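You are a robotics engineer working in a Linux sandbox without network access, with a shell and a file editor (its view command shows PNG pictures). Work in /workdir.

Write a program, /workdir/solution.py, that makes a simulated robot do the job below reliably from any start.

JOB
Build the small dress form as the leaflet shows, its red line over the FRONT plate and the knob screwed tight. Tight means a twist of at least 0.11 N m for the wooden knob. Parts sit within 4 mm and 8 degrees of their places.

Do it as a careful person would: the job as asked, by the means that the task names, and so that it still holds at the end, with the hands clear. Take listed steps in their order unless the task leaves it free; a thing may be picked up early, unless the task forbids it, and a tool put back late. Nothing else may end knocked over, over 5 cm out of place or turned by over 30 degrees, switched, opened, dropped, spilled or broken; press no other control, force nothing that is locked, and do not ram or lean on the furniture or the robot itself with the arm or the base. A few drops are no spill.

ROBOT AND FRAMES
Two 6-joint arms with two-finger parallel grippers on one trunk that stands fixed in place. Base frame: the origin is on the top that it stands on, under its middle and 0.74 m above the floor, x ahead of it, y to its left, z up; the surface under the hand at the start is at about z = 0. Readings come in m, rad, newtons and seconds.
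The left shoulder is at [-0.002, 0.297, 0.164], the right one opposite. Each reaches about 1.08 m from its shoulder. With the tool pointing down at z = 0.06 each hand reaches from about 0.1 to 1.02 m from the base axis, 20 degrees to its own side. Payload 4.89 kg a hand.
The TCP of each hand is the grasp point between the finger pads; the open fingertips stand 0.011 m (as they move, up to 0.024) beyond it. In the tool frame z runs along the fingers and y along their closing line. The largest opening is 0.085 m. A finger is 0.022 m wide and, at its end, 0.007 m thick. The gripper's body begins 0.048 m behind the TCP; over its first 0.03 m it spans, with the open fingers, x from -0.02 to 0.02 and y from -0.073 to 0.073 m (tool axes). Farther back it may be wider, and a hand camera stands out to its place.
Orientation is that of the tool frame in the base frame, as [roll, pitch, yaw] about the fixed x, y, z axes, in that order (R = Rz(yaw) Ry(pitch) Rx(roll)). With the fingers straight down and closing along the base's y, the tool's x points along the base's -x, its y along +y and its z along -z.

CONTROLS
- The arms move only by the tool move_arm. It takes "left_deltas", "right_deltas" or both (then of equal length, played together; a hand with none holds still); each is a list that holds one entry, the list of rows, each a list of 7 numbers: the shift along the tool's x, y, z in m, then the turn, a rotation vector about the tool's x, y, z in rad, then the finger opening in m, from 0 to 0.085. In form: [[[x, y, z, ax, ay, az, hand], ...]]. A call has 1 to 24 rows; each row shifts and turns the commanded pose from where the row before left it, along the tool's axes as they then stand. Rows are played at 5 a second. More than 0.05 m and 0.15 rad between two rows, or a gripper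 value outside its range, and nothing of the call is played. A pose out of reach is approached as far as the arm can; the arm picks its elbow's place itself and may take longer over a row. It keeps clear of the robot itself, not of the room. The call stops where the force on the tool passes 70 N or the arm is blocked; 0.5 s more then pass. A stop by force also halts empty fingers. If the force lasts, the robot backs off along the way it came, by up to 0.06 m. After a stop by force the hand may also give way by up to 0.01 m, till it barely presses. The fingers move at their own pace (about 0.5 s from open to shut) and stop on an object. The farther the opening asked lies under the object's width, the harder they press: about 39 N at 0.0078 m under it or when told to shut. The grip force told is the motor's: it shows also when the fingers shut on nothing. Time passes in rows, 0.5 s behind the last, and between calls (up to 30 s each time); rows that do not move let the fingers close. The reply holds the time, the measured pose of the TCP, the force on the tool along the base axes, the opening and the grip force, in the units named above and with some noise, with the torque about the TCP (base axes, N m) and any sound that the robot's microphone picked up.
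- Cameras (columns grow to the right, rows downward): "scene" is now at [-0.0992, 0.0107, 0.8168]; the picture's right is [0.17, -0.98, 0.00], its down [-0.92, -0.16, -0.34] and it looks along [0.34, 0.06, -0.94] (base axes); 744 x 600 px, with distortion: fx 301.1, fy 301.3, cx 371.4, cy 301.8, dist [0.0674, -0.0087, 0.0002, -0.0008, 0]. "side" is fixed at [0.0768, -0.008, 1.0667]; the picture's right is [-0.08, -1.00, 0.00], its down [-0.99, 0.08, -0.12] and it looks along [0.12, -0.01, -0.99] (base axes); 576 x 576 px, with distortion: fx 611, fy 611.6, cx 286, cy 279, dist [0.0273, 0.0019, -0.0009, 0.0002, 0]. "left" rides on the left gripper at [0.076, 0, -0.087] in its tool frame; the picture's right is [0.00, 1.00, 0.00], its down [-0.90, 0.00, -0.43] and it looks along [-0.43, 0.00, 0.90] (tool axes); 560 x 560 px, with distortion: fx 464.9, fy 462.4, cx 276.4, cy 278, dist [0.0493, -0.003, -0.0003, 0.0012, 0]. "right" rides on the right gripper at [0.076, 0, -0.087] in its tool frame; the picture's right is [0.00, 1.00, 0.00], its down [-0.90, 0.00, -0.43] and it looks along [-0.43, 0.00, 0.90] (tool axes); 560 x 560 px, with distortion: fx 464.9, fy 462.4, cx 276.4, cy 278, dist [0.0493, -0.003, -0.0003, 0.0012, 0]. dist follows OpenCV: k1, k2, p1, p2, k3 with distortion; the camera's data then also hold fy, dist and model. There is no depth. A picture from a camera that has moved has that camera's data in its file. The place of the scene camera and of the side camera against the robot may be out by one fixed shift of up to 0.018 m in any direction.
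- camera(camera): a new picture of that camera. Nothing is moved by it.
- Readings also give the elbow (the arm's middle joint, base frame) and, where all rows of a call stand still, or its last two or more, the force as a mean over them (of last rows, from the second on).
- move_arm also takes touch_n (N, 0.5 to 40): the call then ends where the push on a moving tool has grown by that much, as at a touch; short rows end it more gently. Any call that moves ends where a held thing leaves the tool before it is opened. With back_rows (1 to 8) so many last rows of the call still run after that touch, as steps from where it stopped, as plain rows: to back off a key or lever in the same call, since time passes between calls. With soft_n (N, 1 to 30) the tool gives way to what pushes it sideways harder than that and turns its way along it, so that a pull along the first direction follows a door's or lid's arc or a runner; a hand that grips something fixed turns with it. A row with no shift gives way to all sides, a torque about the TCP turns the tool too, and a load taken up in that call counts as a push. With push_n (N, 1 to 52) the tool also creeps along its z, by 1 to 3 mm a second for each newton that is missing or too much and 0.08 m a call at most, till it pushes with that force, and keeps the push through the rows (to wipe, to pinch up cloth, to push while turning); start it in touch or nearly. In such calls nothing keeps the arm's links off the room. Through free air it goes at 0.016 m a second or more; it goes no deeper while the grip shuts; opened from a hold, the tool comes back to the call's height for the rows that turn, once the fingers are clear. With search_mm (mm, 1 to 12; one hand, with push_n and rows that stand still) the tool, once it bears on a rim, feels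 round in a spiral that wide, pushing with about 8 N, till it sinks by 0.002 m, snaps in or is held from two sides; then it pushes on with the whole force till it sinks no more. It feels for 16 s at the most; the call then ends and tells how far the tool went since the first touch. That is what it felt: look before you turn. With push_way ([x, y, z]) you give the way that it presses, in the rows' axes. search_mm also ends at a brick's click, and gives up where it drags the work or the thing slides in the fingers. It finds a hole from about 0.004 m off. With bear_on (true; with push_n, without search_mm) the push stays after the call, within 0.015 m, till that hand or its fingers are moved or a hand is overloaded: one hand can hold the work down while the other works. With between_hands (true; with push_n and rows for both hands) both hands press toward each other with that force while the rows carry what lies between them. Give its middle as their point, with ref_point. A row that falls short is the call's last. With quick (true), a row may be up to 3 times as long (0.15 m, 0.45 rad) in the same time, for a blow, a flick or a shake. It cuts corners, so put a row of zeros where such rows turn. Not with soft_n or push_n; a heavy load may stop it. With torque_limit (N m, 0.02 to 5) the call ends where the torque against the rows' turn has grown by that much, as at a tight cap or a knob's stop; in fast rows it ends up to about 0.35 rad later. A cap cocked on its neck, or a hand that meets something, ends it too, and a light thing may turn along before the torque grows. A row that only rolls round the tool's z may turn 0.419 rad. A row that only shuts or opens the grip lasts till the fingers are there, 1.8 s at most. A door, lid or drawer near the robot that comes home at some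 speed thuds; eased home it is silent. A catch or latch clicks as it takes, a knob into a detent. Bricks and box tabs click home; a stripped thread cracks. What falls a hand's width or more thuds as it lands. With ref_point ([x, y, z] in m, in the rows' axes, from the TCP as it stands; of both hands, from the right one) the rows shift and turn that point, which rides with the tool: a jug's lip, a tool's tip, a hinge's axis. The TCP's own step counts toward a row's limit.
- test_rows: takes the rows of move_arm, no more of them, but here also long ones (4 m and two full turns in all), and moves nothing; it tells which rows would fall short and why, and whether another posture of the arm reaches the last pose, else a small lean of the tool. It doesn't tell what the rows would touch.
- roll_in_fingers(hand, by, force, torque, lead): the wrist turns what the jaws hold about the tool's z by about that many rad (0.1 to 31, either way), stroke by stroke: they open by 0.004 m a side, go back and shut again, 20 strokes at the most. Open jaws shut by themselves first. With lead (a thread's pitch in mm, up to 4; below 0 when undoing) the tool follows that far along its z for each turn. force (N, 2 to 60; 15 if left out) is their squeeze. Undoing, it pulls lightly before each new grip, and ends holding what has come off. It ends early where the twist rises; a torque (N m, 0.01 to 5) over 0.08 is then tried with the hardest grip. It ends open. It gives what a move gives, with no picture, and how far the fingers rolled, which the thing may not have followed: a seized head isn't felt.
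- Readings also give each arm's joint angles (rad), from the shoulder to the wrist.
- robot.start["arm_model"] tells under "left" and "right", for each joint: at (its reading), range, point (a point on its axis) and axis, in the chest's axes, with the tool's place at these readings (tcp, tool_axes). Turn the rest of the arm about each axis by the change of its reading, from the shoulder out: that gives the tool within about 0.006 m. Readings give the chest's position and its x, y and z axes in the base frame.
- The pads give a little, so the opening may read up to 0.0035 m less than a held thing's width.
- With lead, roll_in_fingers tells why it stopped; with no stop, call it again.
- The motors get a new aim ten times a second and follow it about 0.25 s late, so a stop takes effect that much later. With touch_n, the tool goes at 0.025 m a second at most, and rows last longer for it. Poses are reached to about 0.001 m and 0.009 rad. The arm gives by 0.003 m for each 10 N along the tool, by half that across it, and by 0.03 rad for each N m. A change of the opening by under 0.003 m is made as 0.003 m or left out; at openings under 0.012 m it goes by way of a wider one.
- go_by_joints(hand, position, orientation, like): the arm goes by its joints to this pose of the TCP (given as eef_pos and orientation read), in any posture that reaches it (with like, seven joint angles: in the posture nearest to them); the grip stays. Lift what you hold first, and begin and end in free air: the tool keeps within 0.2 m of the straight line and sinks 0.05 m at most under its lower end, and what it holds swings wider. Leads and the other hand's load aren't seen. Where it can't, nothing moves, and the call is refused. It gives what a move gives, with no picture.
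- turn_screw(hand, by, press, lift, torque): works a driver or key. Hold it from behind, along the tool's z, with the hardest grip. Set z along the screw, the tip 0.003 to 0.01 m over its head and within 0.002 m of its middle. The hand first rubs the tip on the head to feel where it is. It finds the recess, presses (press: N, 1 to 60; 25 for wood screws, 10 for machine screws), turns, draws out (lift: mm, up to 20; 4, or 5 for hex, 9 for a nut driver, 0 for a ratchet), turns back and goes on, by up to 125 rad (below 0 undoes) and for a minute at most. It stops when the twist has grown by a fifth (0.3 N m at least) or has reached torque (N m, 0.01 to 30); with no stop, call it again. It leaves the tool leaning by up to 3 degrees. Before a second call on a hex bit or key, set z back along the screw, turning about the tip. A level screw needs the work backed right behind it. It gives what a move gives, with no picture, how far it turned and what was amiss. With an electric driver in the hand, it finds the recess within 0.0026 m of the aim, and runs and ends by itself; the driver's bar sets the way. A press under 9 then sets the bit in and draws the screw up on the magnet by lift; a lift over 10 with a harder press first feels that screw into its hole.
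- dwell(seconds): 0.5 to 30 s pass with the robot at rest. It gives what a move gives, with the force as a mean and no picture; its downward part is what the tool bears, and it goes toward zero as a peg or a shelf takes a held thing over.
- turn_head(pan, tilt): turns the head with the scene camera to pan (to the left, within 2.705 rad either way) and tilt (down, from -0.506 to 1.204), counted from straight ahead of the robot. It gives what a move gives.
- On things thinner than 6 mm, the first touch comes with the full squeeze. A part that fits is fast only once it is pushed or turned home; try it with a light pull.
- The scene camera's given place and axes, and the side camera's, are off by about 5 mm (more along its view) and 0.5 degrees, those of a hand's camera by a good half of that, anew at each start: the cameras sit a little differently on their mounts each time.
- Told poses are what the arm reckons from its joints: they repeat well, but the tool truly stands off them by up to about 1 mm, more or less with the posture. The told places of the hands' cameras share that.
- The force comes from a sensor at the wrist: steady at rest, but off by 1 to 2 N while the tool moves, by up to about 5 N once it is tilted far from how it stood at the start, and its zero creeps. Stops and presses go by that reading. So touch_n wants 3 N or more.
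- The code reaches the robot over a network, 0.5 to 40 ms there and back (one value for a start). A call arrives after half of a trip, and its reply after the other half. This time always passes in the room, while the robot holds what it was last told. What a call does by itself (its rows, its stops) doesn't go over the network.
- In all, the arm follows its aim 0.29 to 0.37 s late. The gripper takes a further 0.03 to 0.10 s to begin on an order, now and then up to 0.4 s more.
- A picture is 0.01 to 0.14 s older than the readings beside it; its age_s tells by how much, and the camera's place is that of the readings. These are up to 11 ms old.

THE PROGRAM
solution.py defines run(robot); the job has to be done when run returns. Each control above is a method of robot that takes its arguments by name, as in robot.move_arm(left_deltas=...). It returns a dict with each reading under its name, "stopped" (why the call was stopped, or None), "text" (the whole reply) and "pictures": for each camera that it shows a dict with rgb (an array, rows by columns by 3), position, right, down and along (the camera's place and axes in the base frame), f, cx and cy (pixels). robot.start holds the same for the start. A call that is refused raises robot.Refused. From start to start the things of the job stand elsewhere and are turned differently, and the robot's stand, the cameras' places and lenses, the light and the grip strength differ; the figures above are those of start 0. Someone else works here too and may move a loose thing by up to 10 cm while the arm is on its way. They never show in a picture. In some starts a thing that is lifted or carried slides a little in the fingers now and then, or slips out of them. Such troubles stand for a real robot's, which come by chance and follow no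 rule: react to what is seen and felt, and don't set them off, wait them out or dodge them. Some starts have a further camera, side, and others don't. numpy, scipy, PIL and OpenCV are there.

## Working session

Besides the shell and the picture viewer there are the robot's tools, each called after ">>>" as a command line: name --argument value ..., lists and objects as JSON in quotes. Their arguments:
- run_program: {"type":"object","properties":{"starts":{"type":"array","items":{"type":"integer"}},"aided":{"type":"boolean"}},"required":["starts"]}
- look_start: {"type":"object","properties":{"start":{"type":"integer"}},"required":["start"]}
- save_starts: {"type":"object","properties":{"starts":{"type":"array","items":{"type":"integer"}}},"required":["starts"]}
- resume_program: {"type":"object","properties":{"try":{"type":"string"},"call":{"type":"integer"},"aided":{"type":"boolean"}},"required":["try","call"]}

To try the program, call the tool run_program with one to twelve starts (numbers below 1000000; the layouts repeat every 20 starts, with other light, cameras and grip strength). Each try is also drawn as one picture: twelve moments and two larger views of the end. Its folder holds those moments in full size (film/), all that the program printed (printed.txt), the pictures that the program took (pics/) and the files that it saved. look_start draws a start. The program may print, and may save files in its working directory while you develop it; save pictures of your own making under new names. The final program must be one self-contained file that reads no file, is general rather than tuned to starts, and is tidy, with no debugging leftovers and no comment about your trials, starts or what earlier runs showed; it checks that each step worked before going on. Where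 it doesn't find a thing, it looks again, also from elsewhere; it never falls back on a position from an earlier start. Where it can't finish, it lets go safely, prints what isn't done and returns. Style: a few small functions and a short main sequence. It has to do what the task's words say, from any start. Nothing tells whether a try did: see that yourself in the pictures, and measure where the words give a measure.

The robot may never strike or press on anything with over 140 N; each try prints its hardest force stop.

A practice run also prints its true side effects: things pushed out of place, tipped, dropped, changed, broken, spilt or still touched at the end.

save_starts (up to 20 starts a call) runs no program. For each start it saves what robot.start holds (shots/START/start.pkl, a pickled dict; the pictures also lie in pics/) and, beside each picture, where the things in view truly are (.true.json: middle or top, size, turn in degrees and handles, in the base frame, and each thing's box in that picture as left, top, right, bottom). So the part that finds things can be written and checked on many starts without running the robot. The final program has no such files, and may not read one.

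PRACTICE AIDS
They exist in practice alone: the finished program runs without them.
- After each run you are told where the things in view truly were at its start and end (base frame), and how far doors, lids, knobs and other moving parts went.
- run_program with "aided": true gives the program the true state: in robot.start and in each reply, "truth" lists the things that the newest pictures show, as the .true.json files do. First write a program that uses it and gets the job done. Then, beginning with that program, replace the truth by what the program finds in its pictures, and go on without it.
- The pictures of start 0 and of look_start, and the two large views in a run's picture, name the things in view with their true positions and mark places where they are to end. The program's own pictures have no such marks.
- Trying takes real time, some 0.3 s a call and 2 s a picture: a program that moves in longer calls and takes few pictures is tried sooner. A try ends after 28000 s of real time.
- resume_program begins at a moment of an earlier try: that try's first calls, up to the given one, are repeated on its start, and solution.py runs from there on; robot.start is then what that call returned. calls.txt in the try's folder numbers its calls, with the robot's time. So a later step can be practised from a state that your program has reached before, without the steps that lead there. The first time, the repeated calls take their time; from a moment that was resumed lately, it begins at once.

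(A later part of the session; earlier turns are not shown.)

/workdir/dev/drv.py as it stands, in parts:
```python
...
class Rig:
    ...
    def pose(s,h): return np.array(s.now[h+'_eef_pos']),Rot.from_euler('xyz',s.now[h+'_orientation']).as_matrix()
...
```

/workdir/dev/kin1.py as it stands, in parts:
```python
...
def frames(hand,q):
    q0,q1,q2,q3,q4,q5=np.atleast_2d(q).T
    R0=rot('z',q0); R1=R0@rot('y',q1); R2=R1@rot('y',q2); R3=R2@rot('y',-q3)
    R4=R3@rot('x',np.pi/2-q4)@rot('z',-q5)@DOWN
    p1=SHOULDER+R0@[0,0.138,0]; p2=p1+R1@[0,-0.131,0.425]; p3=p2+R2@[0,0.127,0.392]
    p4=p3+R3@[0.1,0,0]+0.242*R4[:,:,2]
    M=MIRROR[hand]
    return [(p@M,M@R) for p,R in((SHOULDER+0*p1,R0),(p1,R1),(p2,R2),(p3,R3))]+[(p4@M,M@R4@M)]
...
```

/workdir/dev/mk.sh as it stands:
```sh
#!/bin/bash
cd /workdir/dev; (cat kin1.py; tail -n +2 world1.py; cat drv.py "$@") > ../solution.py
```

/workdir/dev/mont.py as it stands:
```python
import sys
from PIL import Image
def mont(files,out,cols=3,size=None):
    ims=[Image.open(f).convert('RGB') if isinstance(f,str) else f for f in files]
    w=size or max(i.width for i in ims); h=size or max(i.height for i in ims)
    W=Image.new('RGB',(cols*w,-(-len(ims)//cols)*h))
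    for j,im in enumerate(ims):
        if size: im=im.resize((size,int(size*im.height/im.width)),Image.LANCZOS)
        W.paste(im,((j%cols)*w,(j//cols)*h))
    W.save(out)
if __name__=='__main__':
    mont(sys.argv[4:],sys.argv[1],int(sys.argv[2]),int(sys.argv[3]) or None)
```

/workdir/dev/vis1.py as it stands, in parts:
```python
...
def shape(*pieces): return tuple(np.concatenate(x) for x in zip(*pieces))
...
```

View /workdir/pics/a.png

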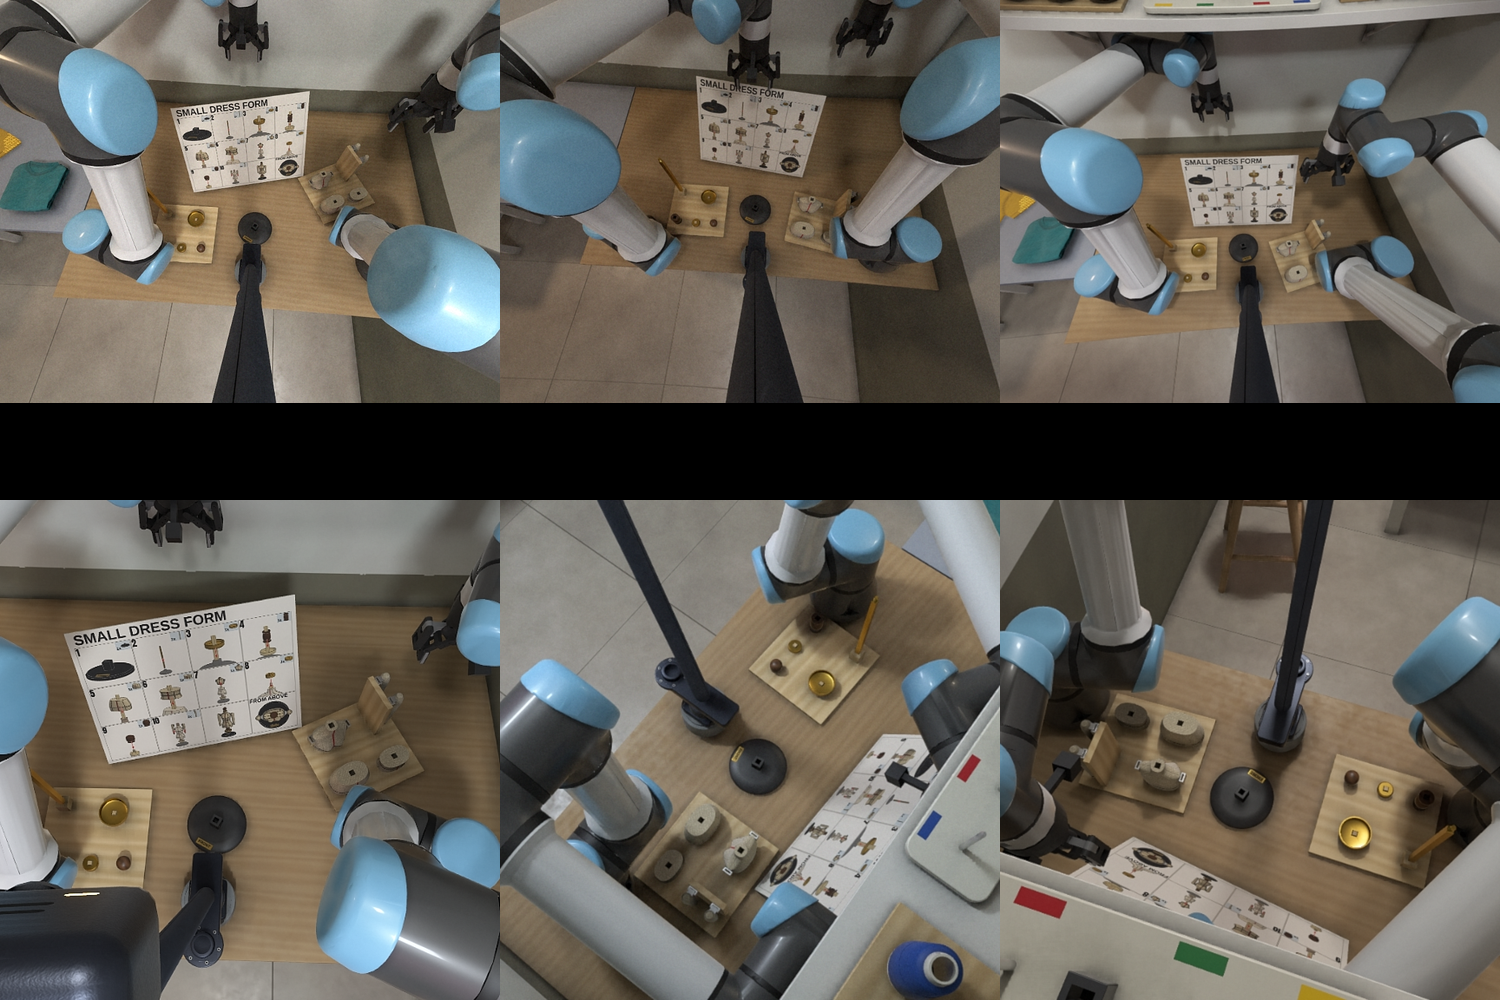

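```bash
cd /workdir/dev; ls ../runs/003_start15 ../runs/003_start15/pics; cat e2.py; python3 mont.py ../pics/a.png 3 520 $(ls ../runs/003_start15/pics/*scene.png | head -7 | tail -6)
```

```text
../runs/003_start15:
calls.txt
film
film.png
pics
printed.txt
solution.py

../runs/003_start15/pics:
000_left.json
000_left.png
000_right.json
000_right.png
000_scene.json
000_scene.png
000_side.json
000_side.png
002_scene.json
002_scene.png
004_scene.json
004_scene.png
006_scene.json
006_scene.png
008_scene.json
008_scene.png
010_scene.json
010_scene.png
012_scene.json
012_scene.png
013_side.json
013_side.png
def run(robot):
    b=B(robot)
    for pan,tilt in [(0,0.3),(-1.2,0.5),(1.2,0.5),(-2.5,0.7),(2.5,0.7),(0,0.7)]:
        r=robot.turn_head(pan=pan,tilt=tilt); b.snap('scene')
    b.snap('side')
```

View /workdir/pics/a.png

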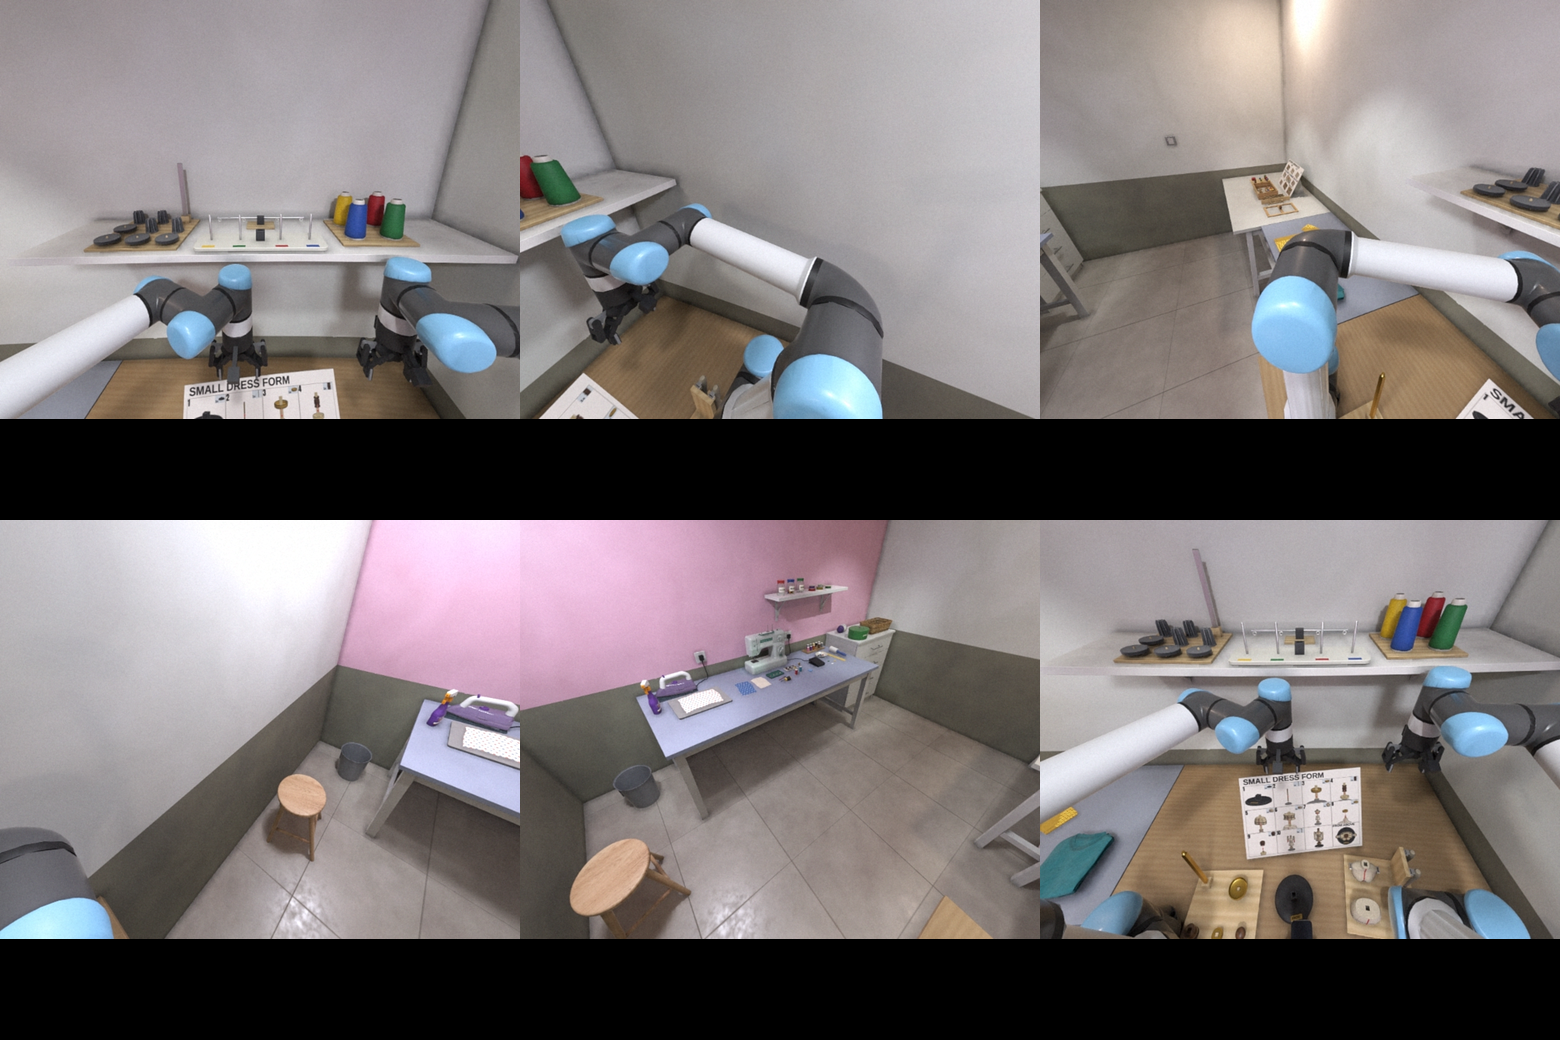

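```bash
cd /workdir/dev; cat > e5.py <<'E'
def run(robot):
    np.set_printoptions(precision=1,suppress=True,linewidth=200)
    h='right'; g=Rig(robot); p,R=g.pose(h); rng=np.random.default_rng(0)
    A=[p,R]
    def rows(rs,tag):
        for r in rs: A[0]=A[0]+A[1]@r[:3]; A[1]=A[1]@Rot.from_rotvec(r[3:]).as_matrix()
        g.now=robot.move_arm(right_deltas=[[[*map(float,r),.085] for r in rs]])
        a,B=g.pose(h); print(tag,'cmd',R.T@(A[0]-p)*1e3,'err',R.T@(a-A[0])*1e3,Rot.from_matrix(A[1].T@B).as_rotvec()*1e3)
    v=lambda *a:np.array(list(a)+[0]*(6-len(a)))*1e-3
    rows([v()],'zero')
    for k in range(12): rows([v(.2)],'x.2')
    for k in range(8): rows([v(0,-.25)],'y.25')
    for k in range(6): rows([v(0,0,0,0,0,3)],'rz3')
    for k in range(6):
        rows([v(*rng.uniform(-1,1,2),-5)],'up5'); rows([v(*rng.uniform(-1,1,2),5)],'down5')
    for k in range(4):
        rows([v(*rng.uniform(-1,1,2),-5)],'up5'); rows([v(0,0,1)]*5,'5x1')
    for k in range(4):
        rows([v(*rng.uniform(-1,1,2),-30,*rng.uniform(-30,30,3))],'up30'); rows([v(0,0,30),v(),v()],'30 rest')
E
./mk.sh e5.py
```

```text
(no output)
```

>>> run_program --starts '[0]' --aided true

```text
start 0: the program ran to its end; ended at 54 s after 55 calls; force stops 0; side effects: none; picture: runs/008_start0/film.png
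truly, at the start (base frame, m): iron foot middle [0.173, 0.028, 0.019], turned -86.0 degrees; square pole middle [0.181, 0.293, 0.131], turned -90.0 degrees; pin dish middle [0.164, 0.19, 0.021], turned -90.0 degrees; wooden column middle [0.069, 0.293, 0.029], turned -90.0 degrees; hip piece middle [0.139, -0.089, 0.033], turned -86.0 degrees; waist piece middle [0.141, -0.192, 0.022], turned -88.0 degrees; bust piece middle [0.28, -0.086, 0.046], turned -86.0 degrees; neck plate middle [0.064, 0.225, 0.013], turned -90.0 degrees; arm middle [0.223, -0.213, 0.083], turned -88.0 degrees; arm middle [0.274, -0.211, 0.083], turned -88.0 degrees; wooden knob middle [0.064, 0.159, 0.022], turned -90.0 degrees; dress form leaflet middle [0.394, 0.0, 0.133], turned -91.0 degrees; body parts board middle [0.19, -0.138, 0.067], turned -88.0 degrees; stand parts board middle [0.119, 0.225, 0.017], turned -90.0 degrees
truly, at the end (base frame, m): iron foot middle [0.173, 0.028, 0.019], turned -86.0 degrees; square pole middle [0.181, 0.293, 0.131], turned -90.0 degrees; pin dish middle [0.164, 0.19, 0.021], turned -90.0 degrees; wooden column middle [0.069, 0.293, 0.029], turned -90.0 degrees; hip piece middle [0.139, -0.089, 0.033], turned -86.0 degrees; waist piece middle [0.141, -0.192, 0.022], turned -88.0 degrees; bust piece middle [0.28, -0.086, 0.046], turned -86.0 degrees; neck plate middle [0.064, 0.225, 0.013], turned -90.0 degrees; arm middle [0.223, -0.213, 0.083], turned -88.0 degrees; arm middle [0.274, -0.211, 0.083], turned -88.0 degrees; wooden knob middle [0.064, 0.159, 0.022], turned -90.0 degrees; dress form leaflet middle [0.394, 0.0, 0.133], turned -91.0 degrees; body parts board middle [0.19, -0.138, 0.067], turned -88.0 degrees; stand parts board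 middle [0.119, 0.225, 0.017], turned -90.0 degrees
.1  0.2] [0. 0. 0.]
y.25 cmd [ 2.4 -0.8 -0. ] err [0.6 0.2 0.2] [0. 0. 0.]
y.25 cmd [ 2.4 -1.  -0. ] err [0.6 0.4 0.2] [0. 0. 0.]
y.25 cmd [ 2.4 -1.3 -0. ] err [ 0.3 -0.3  0.2] [0. 0. 0.]
y.25 cmd [ 2.4 -1.5 -0. ] err [ 0.3 -0.1  0.2] [0. 0. 0.]
y.25 cmd [ 2.4 -1.8 -0. ] err [0.3 0.2 0.2] [0. 0. 0.]
y.25 cmd [ 2.4 -2.  -0. ] err [0.3 0.4 0.2] [0. 0. 0.]
rz3 cmd [ 2.4 -2.  -0. ] err [0.3 0.4 0.2] [ 0.  0. -3.]
rz3 cmd [ 2.4 -2.  -0. ] err [0.3 0.4 0.2] [ 0.8 -0.   3.2]
rz3 cmd [ 2.4 -2.  -0. ] err [0.3 0.4 0.2] [ 0.8 -0.   0.2]
rz3 cmd [ 2.4 -2.  -0. ] err [0.3 0.4 0.2] [ 0.8 -0.  -2.8]
rz3 cmd [ 2.4 -2.  -0. ] err [0.3 0.4 0.3] [-0.  -0.   2.2]
rz3 cmd [ 2.4 -2.  -0. ] err [0.3 0.4 0.3] [-0.  -0.  -0.8]
up5 cmd [ 2.7 -2.5 -5. ] err [-0.5 -0.2 -0. ] [-0.  -0.  -0.8]
down5 cmd [ 1.8 -3.4 -0. ] err [ 0.4 -0.1  0.2] [-0.  -0.  -0.8]
up5 cmd [ 2.4 -2.6 -5. ] err [ 0.   0.1 -0.1] [-0.  -0.  -0.8]
down5 cmd [ 2.6 -2.1 -0. ] err [-0.1  0.7  0.2] [-0.  -0.  -0.8]
up5 cmd [ 2.7 -1.3 -5. ] err [-0.2 -0.6 -0.2] [-0.  -0.  -0.8]
down5 cmd [ 3.3 -2.3 -0. ] err [0.1 0.3 0.2] [-0.  -0.  -0.8]
up5 cmd [ 4.1 -3.2 -5. ] err [ 0.5 -0.  -0.2] [-0.  -0.  -0.8]
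down5 cmd [ 4.5 -3.8 -0. ] err [0.1 0.5 0.3] [-0.  -0.  -0.8]
up5 cmd [ 5.2 -3.7 -5. ] err [0.4 0.3 0.1] [-0.  -0.  -0.8]
down5 cmd [ 4.8 -3.9 -0. ] err [-0.5  0.9  0.3] [-0.  -0.  -0.8]
up5 cmd [ 3.9 -4.6 -5. ] err [0.5 0.5 0.1] [-0.  -0.  -0.8]
down5 cmd [ 4.3 -4.3 -0. ] err [-0.   0.3 -0. ] [-0.  -0.  -0.8]
up5 cmd [ 4.5 -4.6 -5. ] err [-0.2  0.6 -0. ] [-0.  -0.  -0.8]
5x1 cmd [ 4.5 -4.6 -0. ] err [-0.1  0.6  0.1] [-0.  -0.  -0.8]
up5 cmd [ 5.5 -3.6 -5. ] err [ 0.   0.4 -0. ] [-0.  -0.  -0.8]
5x1 cmd [ 5.5 -3.6  0. ] err [ 0.2  0.3 -0. ] [-0.  -0.  -0.8]
up5 cmd [ 5.8 -3.3 -5. ] err [-0.1 -0.  -0. ] [-0.  -0.  -0.8]
5x1 cmd [ 5.8 -3.3  0. ] err [-0.1  0.2  0.1] [-0.  -0.  -0.8]
up5 cmd [ 6.2 -3.5 -5. ] err [ 0.5  0.1 -0. ] [-0.  -0.  -0.8]
5x1 cmd [ 6.2 -3.5  0. ] err [ 0.2  0.2 -0.1] [-0.  -0.  -0.8]
up30 cmd [  5.5  -3.1 -30. ] err [ 0.4 -0.1  0.1] [-2.7  2.4  0. ]
30 rest cmd [ 5.1 -3.1 -0. ] err [0.2 0.  0.1] [-2.7  2.4  0. ]
up30 cmd [  6.2  -2.2 -30. ] err [0.9 0.6 0.2] [-1.3 -1.9  0.7]
30 rest cmd [ 6. -2.  0.] err [ 0.6  0.4 -0.4] [-3.3  0.1  1.7]
up30 cmd [  6.4  -2.5 -30. ] err [ 0.3  0.5 -0.2] [-1.7 -0.1  1.2]
30 rest cmd [ 6.9 -2.1  0. ] err [ 0.4  0.1 -0.5] [-1.7  1.9  1.2]
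up30 cmd [  6.7  -3.3 -30. ] err [ 0.4  0.6 -0. ] [-0.1 -4.3 -1.1]
30 rest cmd [ 7.7 -3.6  0. ] err [ 0.   0.4 -0. ] [-2.1 -2.3 -0.1]
```

```bash
cd /workdir; head -16 runs/008_start0/printed.txt
```

```text
zero cmd [0. 0. 0.] err [ 0.2 -0.2 -0. ] [ 0. -0.  1.]
x.2 cmd [ 0.2 -0.  -0. ] err [ 0.  -0.2 -0. ] [ 0. -0.  1.]
x.2 cmd [ 0.4 -0.  -0. ] err [-0.2 -0.2 -0. ] [ 0. -0.  1.]
x.2 cmd [ 0.6 -0.  -0. ] err [ 0.4 -0.2  0.2] [0. 0. 0.]
x.2 cmd [ 0.8 -0.  -0. ] err [ 0.1 -0.2  0.2] [0. 0. 0.]
x.2 cmd [ 1. -0. -0.] err [-0.1 -0.2  0.2] [0. 0. 0.]
x.2 cmd [ 1.2 -0.  -0. ] err [-0.3 -0.2  0.2] [0. 0. 0.]
x.2 cmd [ 1.4 -0.  -0. ] err [ 0.4 -0.3 -0. ] [0. 0. 0.]
x.2 cmd [ 1.6 -0.  -0. ] err [ 0.2 -0.3 -0. ] [0. 0. 0.]
x.2 cmd [ 1.8 -0.  -0. ] err [ 0.  -0.3 -0. ] [0. 0. 0.]
x.2 cmd [ 2. -0. -0.] err [-0.2 -0.3 -0. ] [0. 0. 0.]
x.2 cmd [ 2.2 -0.  -0. ] err [-0.4 -0.3 -0. ] [0. 0. 0.]
x.2 cmd [ 2.4 -0.  -0. ] err [ 0.6 -0.6  0.1] [0. 0. 0.]
y.25 cmd [ 2.4 -0.3 -0. ] err [ 0.6 -0.3  0.2] [0. 0. 0.]
y.25 cmd [ 2.4 -0.5 -0. ] err [ 0.6 -0.1  0.2] [0. 0. 0.]
y.25 cmd [ 2.4 -0.8 -0. ] err [0.6 0.2 0.2] [0. 0. 0.]
```

```bash
mkdir -p /workdir/dev/src && cd /workdir/dev/src && cat > a_geometry.py <<'E'
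"""Builds the small dress form: pole, dish, column, hip, waist, bust, neck plate, knob and the two arms.

Every thing is found by fitting the outline of its shape to pictures from a hand camera. Poses are 4 x 4 matrices;
a thing's own frame has z up and its front toward -y. One hand works at a time while the other is parked.
"""
from dataclasses import dataclass

import cv2
import numpy as np
from numpy.linalg import inv, norm
from scipy.spatial.transform import Rotation

MM = 0.001
PI = np.pi
UP = np.array([0.0, 0.0, 1.0])


class Mishap(Exception):
    """A step did not go as planned."""


# ------------------------------------------------------------------------------------------------------------ poses

def shift(x=0.0, y=0.0, z=0.0):
    offset = np.stack(np.broadcast_arrays(x, y, z), -1)
    pose = np.zeros(offset.shape[:-1] + (4, 4)) + np.eye(4)
    pose[..., :3, 3] = offset
    return pose


def turn(axis, angle):
    i, j = {"x": (1, 2), "y": (2, 0), "z": (0, 1)}[axis]
    pose = np.zeros(np.shape(angle) + (4, 4)) + np.eye(4)
    pose[..., i, i] = pose[..., j, j] = np.cos(angle)
    pose[..., j, i], pose[..., i, j] = np.sin(angle), -np.sin(angle)
    return pose


def from_twist(twist):
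    """The pose for a shift followed by a rotation vector."""
    pose = shift(*twist[:3])
    pose[:3, :3] = Rotation.from_rotvec(twist[3:]).as_matrix()
    return pose


def to_twist(pose):
    return np.r_[pose[:3, 3], Rotation.from_matrix(pose[:3, :3]).as_rotvec()]


def between(start, end, step, angle=0.12):
    """Poses along the straight way from start to end, the end included."""
    twist = to_twist(inv(start) @ end)
    count = max(1, int(np.ceil(max(norm(twist[:3]) / step, norm(twist[3:]) / angle))))
    return [start @ from_twist(twist * (k + 1) / count) for k in range(count)]


def placed(pose, points):
    return points @ pose[:3, :3].T + pose[:3, 3]


def unit(vectors):
    return vectors / (norm(vectors, axis=-1, keepdims=True) + 1e-12)


E
cat > b_shapes.py <<'E'
# ---------------------------------------------------------------------------------------- shapes, measures in mm

@dataclass
class Shape:
    edges: np.ndarray       # both ends and the normals of the two faces that meet there
    sharp: np.ndarray       # edges that show even where they are no outline
    faces: np.ndarray       # triangles

    def __add__(self, other):
        return Shape(*map(np.concatenate, zip(vars(self).values(), vars(other).values())))


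def ring(a, z, b=None, y=0.0, power=2.0, count=32):
    angle = (np.arange(count) + 0.5) * 2 * PI / count
    c, s = np.cos(angle), np.sin(angle)
    size = (abs(c) ** power + abs(s) ** power) ** (-1 / power)
    return np.c_[a * size * c, y + (b or a) * size * s, z + 0 * angle] * MM


def oblong(a, z, b=None, x=0.0, y=0.0):
    return (np.array([[1, 1, 0], [-1, 1, 0], [-1, -1, 0], [1, -1, 0]]) * [a, b or a, 0] + [x, y, z]) * MM


def loft(*rings):
    """The closed body through rings that are listed from the bottom outward and up."""
    a = np.array([0 * rings[0] + rings[0].mean(0), *rings, 0 * rings[0] + rings[-1].mean(0)])
    b = np.roll(a, -1, 1)
    n = unit(np.cross(b[1:] - a[:-1], a[1:] - b[:-1]))
    edges = np.r_[np.stack([a[1:-1], b[1:-1], n[:-1], n[1:]], 2),
                  np.stack([a[1:-2], a[2:-1], n[1:-1], np.roll(n[1:-1], 1, 1)], 2)].reshape(-1, 4, 3)
    faces = np.r_[np.stack([a[1:-1], b[1:-1], b[2:]], 2), np.stack([a[:-2], b[1:-1], a[1:-1]], 2)]
    return Shape(edges, (edges[:, 2] * edges[:, 3]).sum(1) < 0.72, faces.reshape(-1, 3, 3))


def turned(*profile, count=32):
    return loft(*[ring(radius, z, count=count) for radius, z in profile])


def padded(*profile):
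    return loft(*[ring(a, z, b, y, 2.4 if a > 15 else 2) for a, b, y, z in profile])


def block(a, b, bottom, top, x=0.0, y=0.0):
    return loft(oblong(a, bottom, b, x, y), oblong(a, top, b, x, y))


def mark(outline, normal=UP):
    """A closed line on a flat face."""
    edges = np.stack([outline, np.roll(outline, -1, 0), 0 * outline + normal, 0 * outline + normal], 1)
    return Shape(edges, np.ones(len(edges), bool), np.zeros((0, 3, 3)))


def bore(bottom, top):
    return mark(oblong(5.3, top)) + mark(oblong(5.3, bottom), -UP)


def bracket(x, y, top):
    return block(4.3, 8.8, top - 14, top, x, y) + mark(oblong(1.8, top, 6.3, x, y))


def box(a, b, bottom, top, x=0.0, y=0.0, lean=0.0):
    """A solid to keep clear of: its pose and half sizes. With b = 0 it is a cylinder."""
    middle = shift(x * MM, y * MM, (bottom + top) / 2 * MM)
    return middle @ turn("x", lean), np.array([a, b, (top - bottom) / 2]) * MM


SHAPES = {
    "leaflet": loft(oblong(210, 0, 96.5), oblong(210, 265, 1, y=37.5)),
    "stand board": block(105, 100, 0, 8) + block(11.9, 11.9, 8, 33.6, -68.2, 62),
    "body board": block(105, 100, 0, 8) + block(5.8, 38.9, 8, 134, 56.4, 53.2)
    + bracket(66.7, 28.3, 134) + bracket(66.7, 78.3, 134),
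    "foot": turned((60, 0), (60, 7.1), (56.7, 10.6), (20, 13.2), count=48) + block(9.8, 9.8, 13.2, 37)
    + mark(oblong(5.15, 37)) + mark(oblong(16.3, 13.2, 5.4, y=-47.6)),
    "pole": loft(oblong(4, 0), oblong(5, 2), oblong(5, 233), oblong(4, 235)) + turned((4, 235), (4, 244.3), (3, 246)),
    "dish": turned((20, 0), (28.1, 3), (29.1, 14.1), (27.1, 14.1), (26.1, 6.1), (20, 5.1)) + bore(0, 5.1),
    "column": turned((13.9, 0), (14, 4.1), (10.7, 7), (13.6, 13.1), (14, 22.3), (13.4, 30.4), (9.6, 35.2), (14, 38.3),
                     (14, 42)) + bore(0, 42),
    "hip": padded((42.3, 25.8, 0.9, 0), (43.2, 27, 1.3, 12), (42.6, 26.8, 1.6, 24), (38.8, 24.8, 1.1, 38),
                  (33.2, 21.9, 0, 50)) + bore(0, 50),
    "waist": padded((33.2, 21.9, 0, 0), (29.8, 20, 0, 8), (28.4, 19.6, 0, 14), (29.5, 20.1, 0, 20), (32.1, 21.4, 0, 28))
    + bore(0, 28),
    "bust": padded((32.2, 21.4, 0, 0), (34.9, 24, -1, 12), (37.5, 24.4, -0.7, 26), (38.4, 21.2, 0.6, 40),
                   (39.7, 16, 0.4, 50), (32.9, 14, 1, 57), (12.9, 13.5, 0, 64), (12.5, 12.5, 0, 76))
    + bore(0, 76) + bracket(-42.7, 0, 48) + bracket(42.7, 0, 48),
    "neck plate": turned((14.4, 0), (15.05, 8.2), (13.1, 10)) + bore(0, 10),
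    "knob": turned((10.9, 0), (10.9, 2.7), (10.3, 4.9), (13.2, 9.3), (13.6, 16), (13.4, 20), (11.5, 23.7), (5.8, 26.9),
                   (1, 28)),
    "arm": turned((5.1, -121), (6.9, -112), (8.4, -80), (9.45, -50), (10.6, -17), (9.6, -6.1), (6.05, 0), count=24)
    + block(4.6, 5.9, -8.3, -5.3, -12.6) + block(1.5, 5.9, -20, -8.3, -15.7),
}
SOLIDS = {
    "leaflet": [box(210, 4, -17, 283, y=-28, lean=-0.468), box(210, 4, -4, 270, y=65, lean=0.219),
                box(210, 55, 0, 120, y=25)],
    "stand board": [box(105, 100, 0, 8), box(12, 12, 8, 34, -68, 62)],
    "body board": [box(105, 100, 0, 8), box(6, 39, 8, 134, 56.4, 53.2)],
    "foot": [box(60, 0, 0, 13), box(10, 10, 13, 37)],
    "pole": [box(5, 5, 0, 246)],
    "dish": [box(29, 0, 0, 14)],
    "column": [box(14, 0, 0, 42)],
    "hip": [box(42, 27, 0, 38, y=1), box(34, 22, 38, 50)],
    "waist": [box(32, 22, 0, 28)],
    "bust": [box(36, 26, 0, 48, y=-3), box(47, 9, 34, 48), box(34, 14, 48, 60), box(13, 0, 60, 76)],
    "neck plate": [box(15, 0, 0, 10)],
    "knob": [box(13.6, 0, 0, 28)],
    "arm": [box(10.6, 0, -122, 0)],
}
ROOM = [box(3000, 3000, -999, 0), box(3000, 500, 0, 3000, y=-1100), box(500, 3000, 0, 3000, x=1190),
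        box(210, 620, 615, 1000, x=625), box(65, 20, 510, 620, 625, 355), box(65, 20, 510, 620, 625, -355)]
MAST = [box(47, 0, 0, 100), box(103, 22, 98, 126, x=-28), box(100, 140, 790, 1010, x=-160),
        (shift(-0.083, 0, 0.46) @ turn("y", -0.22), np.array([0.018, 0.018, 0.36]))]


def kind(name):
    return "arm" if name.endswith("arm") else name


E
cat > c_arms.py <<'E'
# ------------------------------------------------------------------------------------- the arms and their clearance

HANDS = ("right", "left")
MIRROR = {"right": np.eye(4), "left": np.diag([1.0, -1, 1, 1])}
SHOULDER = shift(0.06, -0.42, 0.164)
LIMITS = np.array([[-2.967, 2.967], [-1.658, 1.954], [0.035, 2.862], [-1.151, 4.764], [0.3, 2.84], [-3.054, 3.054]])
PARKED = {"right": np.array([1.35, 0, 0.4, 0.4, 1.57, 0]), "left": np.array([1.35, -0.4, 0.9, 0.5, 1.57, 0])}
DOWN = turn("y", PI)
CAMERA = shift(0.076, 0, -0.087) @ turn("y", -0.4433) @ turn("z", PI / 2)
WIDEST = 0.085


def link_poses(hand, joints):
    """The poses of the four links and of the tool, for each row of joint angles."""
    q = np.atleast_2d(joints).T
    links = [MIRROR[hand] @ SHOULDER @ turn("z", q[0])]
    links.append(links[-1] @ shift(0, 0.138, 0) @ turn("y", q[1]))
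    links.append(links[-1] @ shift(0, -0.131, 0.425) @ turn("y", q[2]))
    links.append(links[-1] @ shift(0, 0.127, 0.392) @ turn("y", -q[3]))
    wrist = links[-1] @ shift(x=0.1) @ turn("x", PI / 2 - q[4]) @ turn("z", -q[5])
    return links + [wrist @ DOWN @ shift(z=0.242) @ MIRROR[hand]]


def joints_for(hand, tools):
    """Joint angles with the elbow up for each tool pose; nan where it is out of reach."""
    wrist = inv(SHOULDER) @ MIRROR[hand] @ np.reshape(tools, (-1, 4, 4)) @ MIRROR[hand] @ shift(z=-0.242) @ DOWN
    x, y, z = wrist[:, :3, 3].T
    with np.errstate(invalid="ignore"):
        pan = np.arctan2(y, x) - np.arcsin(0.134 / np.hypot(x, y))
        w = turn("z", -pan) @ wrist
        pitch = np.arctan2(w[:, 0, 2], w[:, 2, 2])
        out, up = w[:, 0, 3] - 0.1 * np.cos(pitch), z + 0.1 * np.sin(pitch)
        elbow = np.arccos((out ** 2 + up ** 2 - 0.425 ** 2 - 0.392 ** 2) / (2 * 0.425 * 0.392))
        lift = np.arctan2(out, up) - np.arctan2(0.392 * np.sin(elbow), 0.425 + 0.392 * np.cos(elbow))
        q = np.c_[pan, lift, elbow, lift + elbow - pitch, np.arccos(-w[:, 1, 2]), -np.arctan2(w[:, 1, 0], w[:, 1, 1])]
        q = (q - LIMITS.mean(1) + PI) % (2 * PI) - PI + LIMITS.mean(1)
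        q[~((q > LIMITS[:, 0] + 0.06) & (q < LIMITS[:, 1] - 0.06)).all(1)] = np.nan
    return q


def pointing(heading, tilt):
    """The tool pointing down, then tilted about its closing line; a tilt above zero raises the camera."""
    return turn("z", heading) @ turn("y", tilt) @ DOWN


def beads(start, end, radius, count):
    """A row of spheres: centres and radii."""
    return np.c_[np.linspace(start, end, count), np.zeros(count) + radius]


LINKS = [np.r_[beads((0, 0, -0.15), (0, 0, 0.015), np.linspace(0.075, 0.063, 5), 5),
               beads((0, 0.04, 0), (0, 0.15, 0), 0.064, 4)],
         np.r_[beads((0, 0, 0.05), (0, 0, 0.375), [0.06, 0.05] + [0.046] * 5 + [0.05, 0.06], 9),
               beads((0, 0.012, 0.425), (0, -0.125, 0.425), 0.063, 5)],
         np.r_[beads((0, 0, 0.05), (0, 0, 0.36), [0.055] + [0.041] * 9, 10),
               beads((0, -0.018, 0.392), (0, 0.09, 0.392), 0.043, 5)],
         beads((-0.022, 0, 0), (0.07, 0, 0), 0.043, 5)]
BASE, UPPER_ARM, FOREARM, WRIST, HAND = slice(0, 5), slice(0, 16), slice(16, 36), slice(36, None), slice(46, None)


def tip_reach(gap):
    """How far the fingertips stand beyond the TCP at this opening."""
    return 0.011 + 0.0572 * (np.sqrt(1 - ((gap / 2 - 0.0051) / 0.0572) ** 2) - 0.757)


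def hand_beads(gap):
    tip, y = tip_reach(gap), gap / 2
    rows = [beads((0, 0, -0.265), (0, 0, -0.115), np.linspace(0.043, 0.039, 7), 7),
            beads((0, -0.018, -0.068), (0, 0.018, -0.068), 0.021, 3), beads((0, 0, -0.09), (0, 0, -0.09), 0.03, 1),
            beads((0.04, 0, -0.115), (0.066, 0, -0.108), 0.01, 3),
            beads((0.083, -0.004, -0.102), (0.083, 0.004, -0.102), 0.021, 2)]
    for side in (-1, 1):
        pad, knuckle, hinge = side * (y + 0.0035), side * (0.036 + 0.6 * y), (0, side * (0.03 + 0.5 * y), -0.085)
        rows += [beads((x, pad, tip - 0.004), (x, pad, tip - 0.032), 0.0045, 5) for x in (-0.007, 0, 0.007)]
        rows += [beads((x, side * (y + 0.012), tip - 0.044), (x, knuckle, -0.075), 0.012, 4) for x in (-0.007, 0.007)]
        rows.append(beads(hinge, hinge, 0.015, 1))
    return np.concatenate(rows)


def part_beads(name, pose):
    rows = []
    for place, (a, b, c) in SOLIDS[kind(name)]:
        radius = min(a, b or a, c, 0.012)
        spans = [np.linspace(radius - s, s - radius, int(s / radius + 0.99)) for s in (a, b or a, c)]
        centres = np.stack(np.meshgrid(*spans), -1).reshape(-1, 3)
        rows.append(np.c_[placed(pose @ place, centres), radius + 0 * centres[:, 0]])
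    return np.concatenate(rows)


def arm_beads(hand, joints, on_tool):
    groups = LINKS + [on_tool]
    centres = [T[:, None, :3, 3] + group[:, :3] @ T[:, :3, :3].transpose(0, 2, 1)
               for T, group in zip(link_poses(hand, joints), groups)]
    return np.concatenate(centres, 1), np.concatenate(groups)[:, 3]


def gap_to_solids(centres, radii, solids, enough=0.06):
    """For each set of beads the least gap to the solids."""
    least = np.full(len(centres), enough)
    low, high = centres.min(0) - (radii + enough)[:, None], centres.max(0) + (radii + enough)[:, None]
    for pose, (a, b, c) in solids:
        extent = abs(pose[:3, :3]) @ [a, b or a, c]
        near = ((low < pose[:3, 3] + extent) & (high > pose[:3, 3] - extent)).all(1)
        if near.any():
            x, y, z = abs(pose[:3, :3].T @ (centres[:, near].reshape(-1, 3) - pose[:3, 3]).T)
            out = np.array([x - a, y - b, z - c] if b else [np.hypot(x, y) - a, z - c])
            gaps = np.sqrt((np.maximum(out, 0) ** 2).sum(0)) + np.minimum(out.max(0), 0)
            least = np.minimum(least, (gaps.reshape(len(centres), -1) - radii[near]).min(1))
    return least


def gap_to_beads(centres, radii, others, other_radii, enough=0.06):
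    reach = (radii[:, None] + other_radii + enough)[..., None]
    near = (centres.min(0)[:, None] < others.max(0) + reach) & (centres.max(0)[:, None] > others.min(0) - reach)
    i, j = np.nonzero(near.all(-1))
    return (norm(centres[:, i] - others[:, j], axis=2) - radii[i] - other_radii[j]).min(1, initial=enough)


def clearance(hand, joints, on_tool, solids):
    """For each row of joint angles the least gap to the solids, the room and the robot, the other arm parked."""
    joints = np.atleast_2d(joints)
    least, valid = np.full(len(joints), -1.0), ~np.isnan(joints).any(1)
    if valid.any():
        other = HANDS[1 - HANDS.index(hand)]
        c, r = arm_beads(hand, joints[valid], on_tool)
        moving = c[:, BASE.stop:], r[BASE.stop:]
        to_robot = [gap_to_beads(c, r, *arm_beads(other, PARKED[other], hand_beads(WIDEST))) - 0.012,
                    gap_to_beads(c[:, WRIST], r[WRIST], c[:, UPPER_ARM], r[UPPER_ARM]) - 0.012,
                    gap_to_beads(c[:, HAND], r[HAND], c[:, FOREARM], r[FOREARM]) - 0.012,
                    gap_to_solids(*moving, MAST) - 0.008]
        least[valid] = np.min(to_robot + [gap_to_solids(*moving, ROOM + solids)], 0)
    return least


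def joint_line(start, end, step=0.03):
    return np.linspace(start, end, int(abs(end - start).max() / step) + 2)


def find_way(is_free, start, end, tries=2500):
    """Joint angles to pass from start to end, by growing a random tree from each of them; None if there is no way."""
    rng = np.random.default_rng(0)
    low = np.maximum(np.minimum(start, end) - 0.8, LIMITS[:, 0] + 0.1)
    high = np.minimum(np.maximum(start, end) + 0.8, LIMITS[:, 1] - 0.1)

    def is_open(a, b):
        return is_free(joint_line(a, b, 0.2)) and is_free(joint_line(a, b))

    def grow(branches, goal, reach):
        branch = min(branches, key=lambda b: abs(b[-1] - goal) @ [3, 3, 2, 1, 1, 0.5])
        node = branch[-1] + (goal - branch[-1]) * min(1, reach / (abs(goal - branch[-1]).max() + 1e-9))
        if is_open(branch[-1], node):
            branches.append(branch + [node])
            return True
        return False

    if is_open(start, end):
        return [start, end]
    trees = [[start]], [[end]]
    for k in range(tries):
        this, other = trees[k % 2], trees[1 - k % 2]
        if grow(this, rng.uniform(low, high), rng.choice([0.15, 0.5])) and grow(other, this[-1][-1], 9):
            way = trees[0][-1] + trees[1][-1][-2::-1]
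            way = [q for a, b in zip(way, way[1:]) for q in joint_line(a, b, 0.4)[:-1]] + [end]
            for _ in range(50):
                i, j = sorted(rng.integers(0, len(way), 2))
                if j > i + 1 and is_open(way[i], way[j]):
                    way = way[:i + 1] + way[j:]
            return way
    return None


E
cd ..; cat src/a_geometry.py src/b_shapes.py src/c_arms.py > m.py; python3 - <<'E'
import m,kin1,numpy as np,time
rng=np.random.default_rng(0); Q=rng.uniform(m.LIMITS[:,0]+.1,m.LIMITS[:,1]-.1,(2000,6)); Q[:,1]=abs(Q[:,1])*.5
for h in m.HANDS:
    T=m.link_poses(h,Q)[-1]; P,R=kin1.frames(h,Q)[-1]; print(abs(T[:,:3,3]-P).max(),abs(T[:,:3,:3]-R).max())
    q=m.joints_for(h,T); ok=~np.isnan(q).any(1); print(ok.mean(),(abs(q-Q).max(1)[ok]<1e-6).mean(),abs(m.link_poses(h,q[ok])[-1]-T[ok]).max())
    t=time.time(); c=m.clearance(h,Q,m.hand_beads(.05),[]); print(time.time()-t,m.clearance(h,m.PARKED[h],m.hand_beads(.085),[]),m.link_poses(h,m.PARKED[h])[-1][0,:3,3])
best=[]
for q0 in(1.3,1.4,1.5,1.6):
  for q1 in(-.1,-.05,0,.1):
    for q2 in(.3,.4,.5):
      for dp in(0,.5,1):
        q=np.array([q0,q1,q2,q1+q2+dp,1.57,0]); best.append((m.clearance('right',q,m.hand_beads(.085),[])[0].round(3),q.round(2).tolist(),m.link_poses('right',q)[-1][0,:3,3].round(2).tolist()))
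for b in sorted(best)[::-1][:12]: print(b)
E
```

```text
2.220446049250313e-16 1.249000902703301e-16
1.0 1.0 1.9984014443252818e-15
2.3633840084075928 [-0.02609677] [-0.01560249 -0.14409245  0.70805599]
2.220446049250313e-16 1.249000902703301e-16
1.0 1.0 1.9984014443252818e-15
2.316117763519287 [0.048] [-0.04412153  0.27115112  0.65746336]
(np.float64(0.048), [1.6, -0.05, 0.3, 0.25, 1.57, 0.0], [-0.08, -0.25, 0.73])
(np.float64(0.048), [1.6, -0.1, 0.4, 0.3, 1.57, 0.0], [-0.08, -0.25, 0.72])
(np.float64(0.048), [1.6, -0.1, 0.3, 0.2, 1.57, 0.0], [-0.08, -0.29, 0.73])
(np.float64(0.048), [1.5, -0.1, 0.3, 0.2, 1.57, 0.0], [-0.06, -0.28, 0.73])
(np.float64(0.048), [1.4, -0.1, 0.3, 0.2, 1.57, 0.0], [-0.05, -0.26, 0.73])
(np.float64(0.048), [1.3, -0.1, 0.3, 0.2, 1.57, 0.0], [-0.03, -0.25, 0.73])
(np.float64(0.047), [1.5, -0.1, 0.4, 0.3, 1.57, 0.0], [-0.06, -0.24, 0.72])
(np.float64(0.044), [1.5, -0.05, 0.3, 0.25, 1.57, 0.0], [-0.06, -0.24, 0.73])
(np.float64(0.037), [1.4, -0.1, 0.4, 0.3, 1.57, 0.0], [-0.04, -0.23, 0.72])
(np.float64(0.035), [1.4, -0.05, 0.3, 0.25, 1.57, 0.0], [-0.04, -0.22, 0.73])
(np.float64(0.034), [1.3, -0.1, 0.4, 0.3, 1.57, 0.0], [-0.02, -0.22, 0.72])
(np.float64(0.032), [1.3, -0.05, 0.3, 0.25, 1.57, 0.0], [-0.02, -0.21, 0.73])
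```

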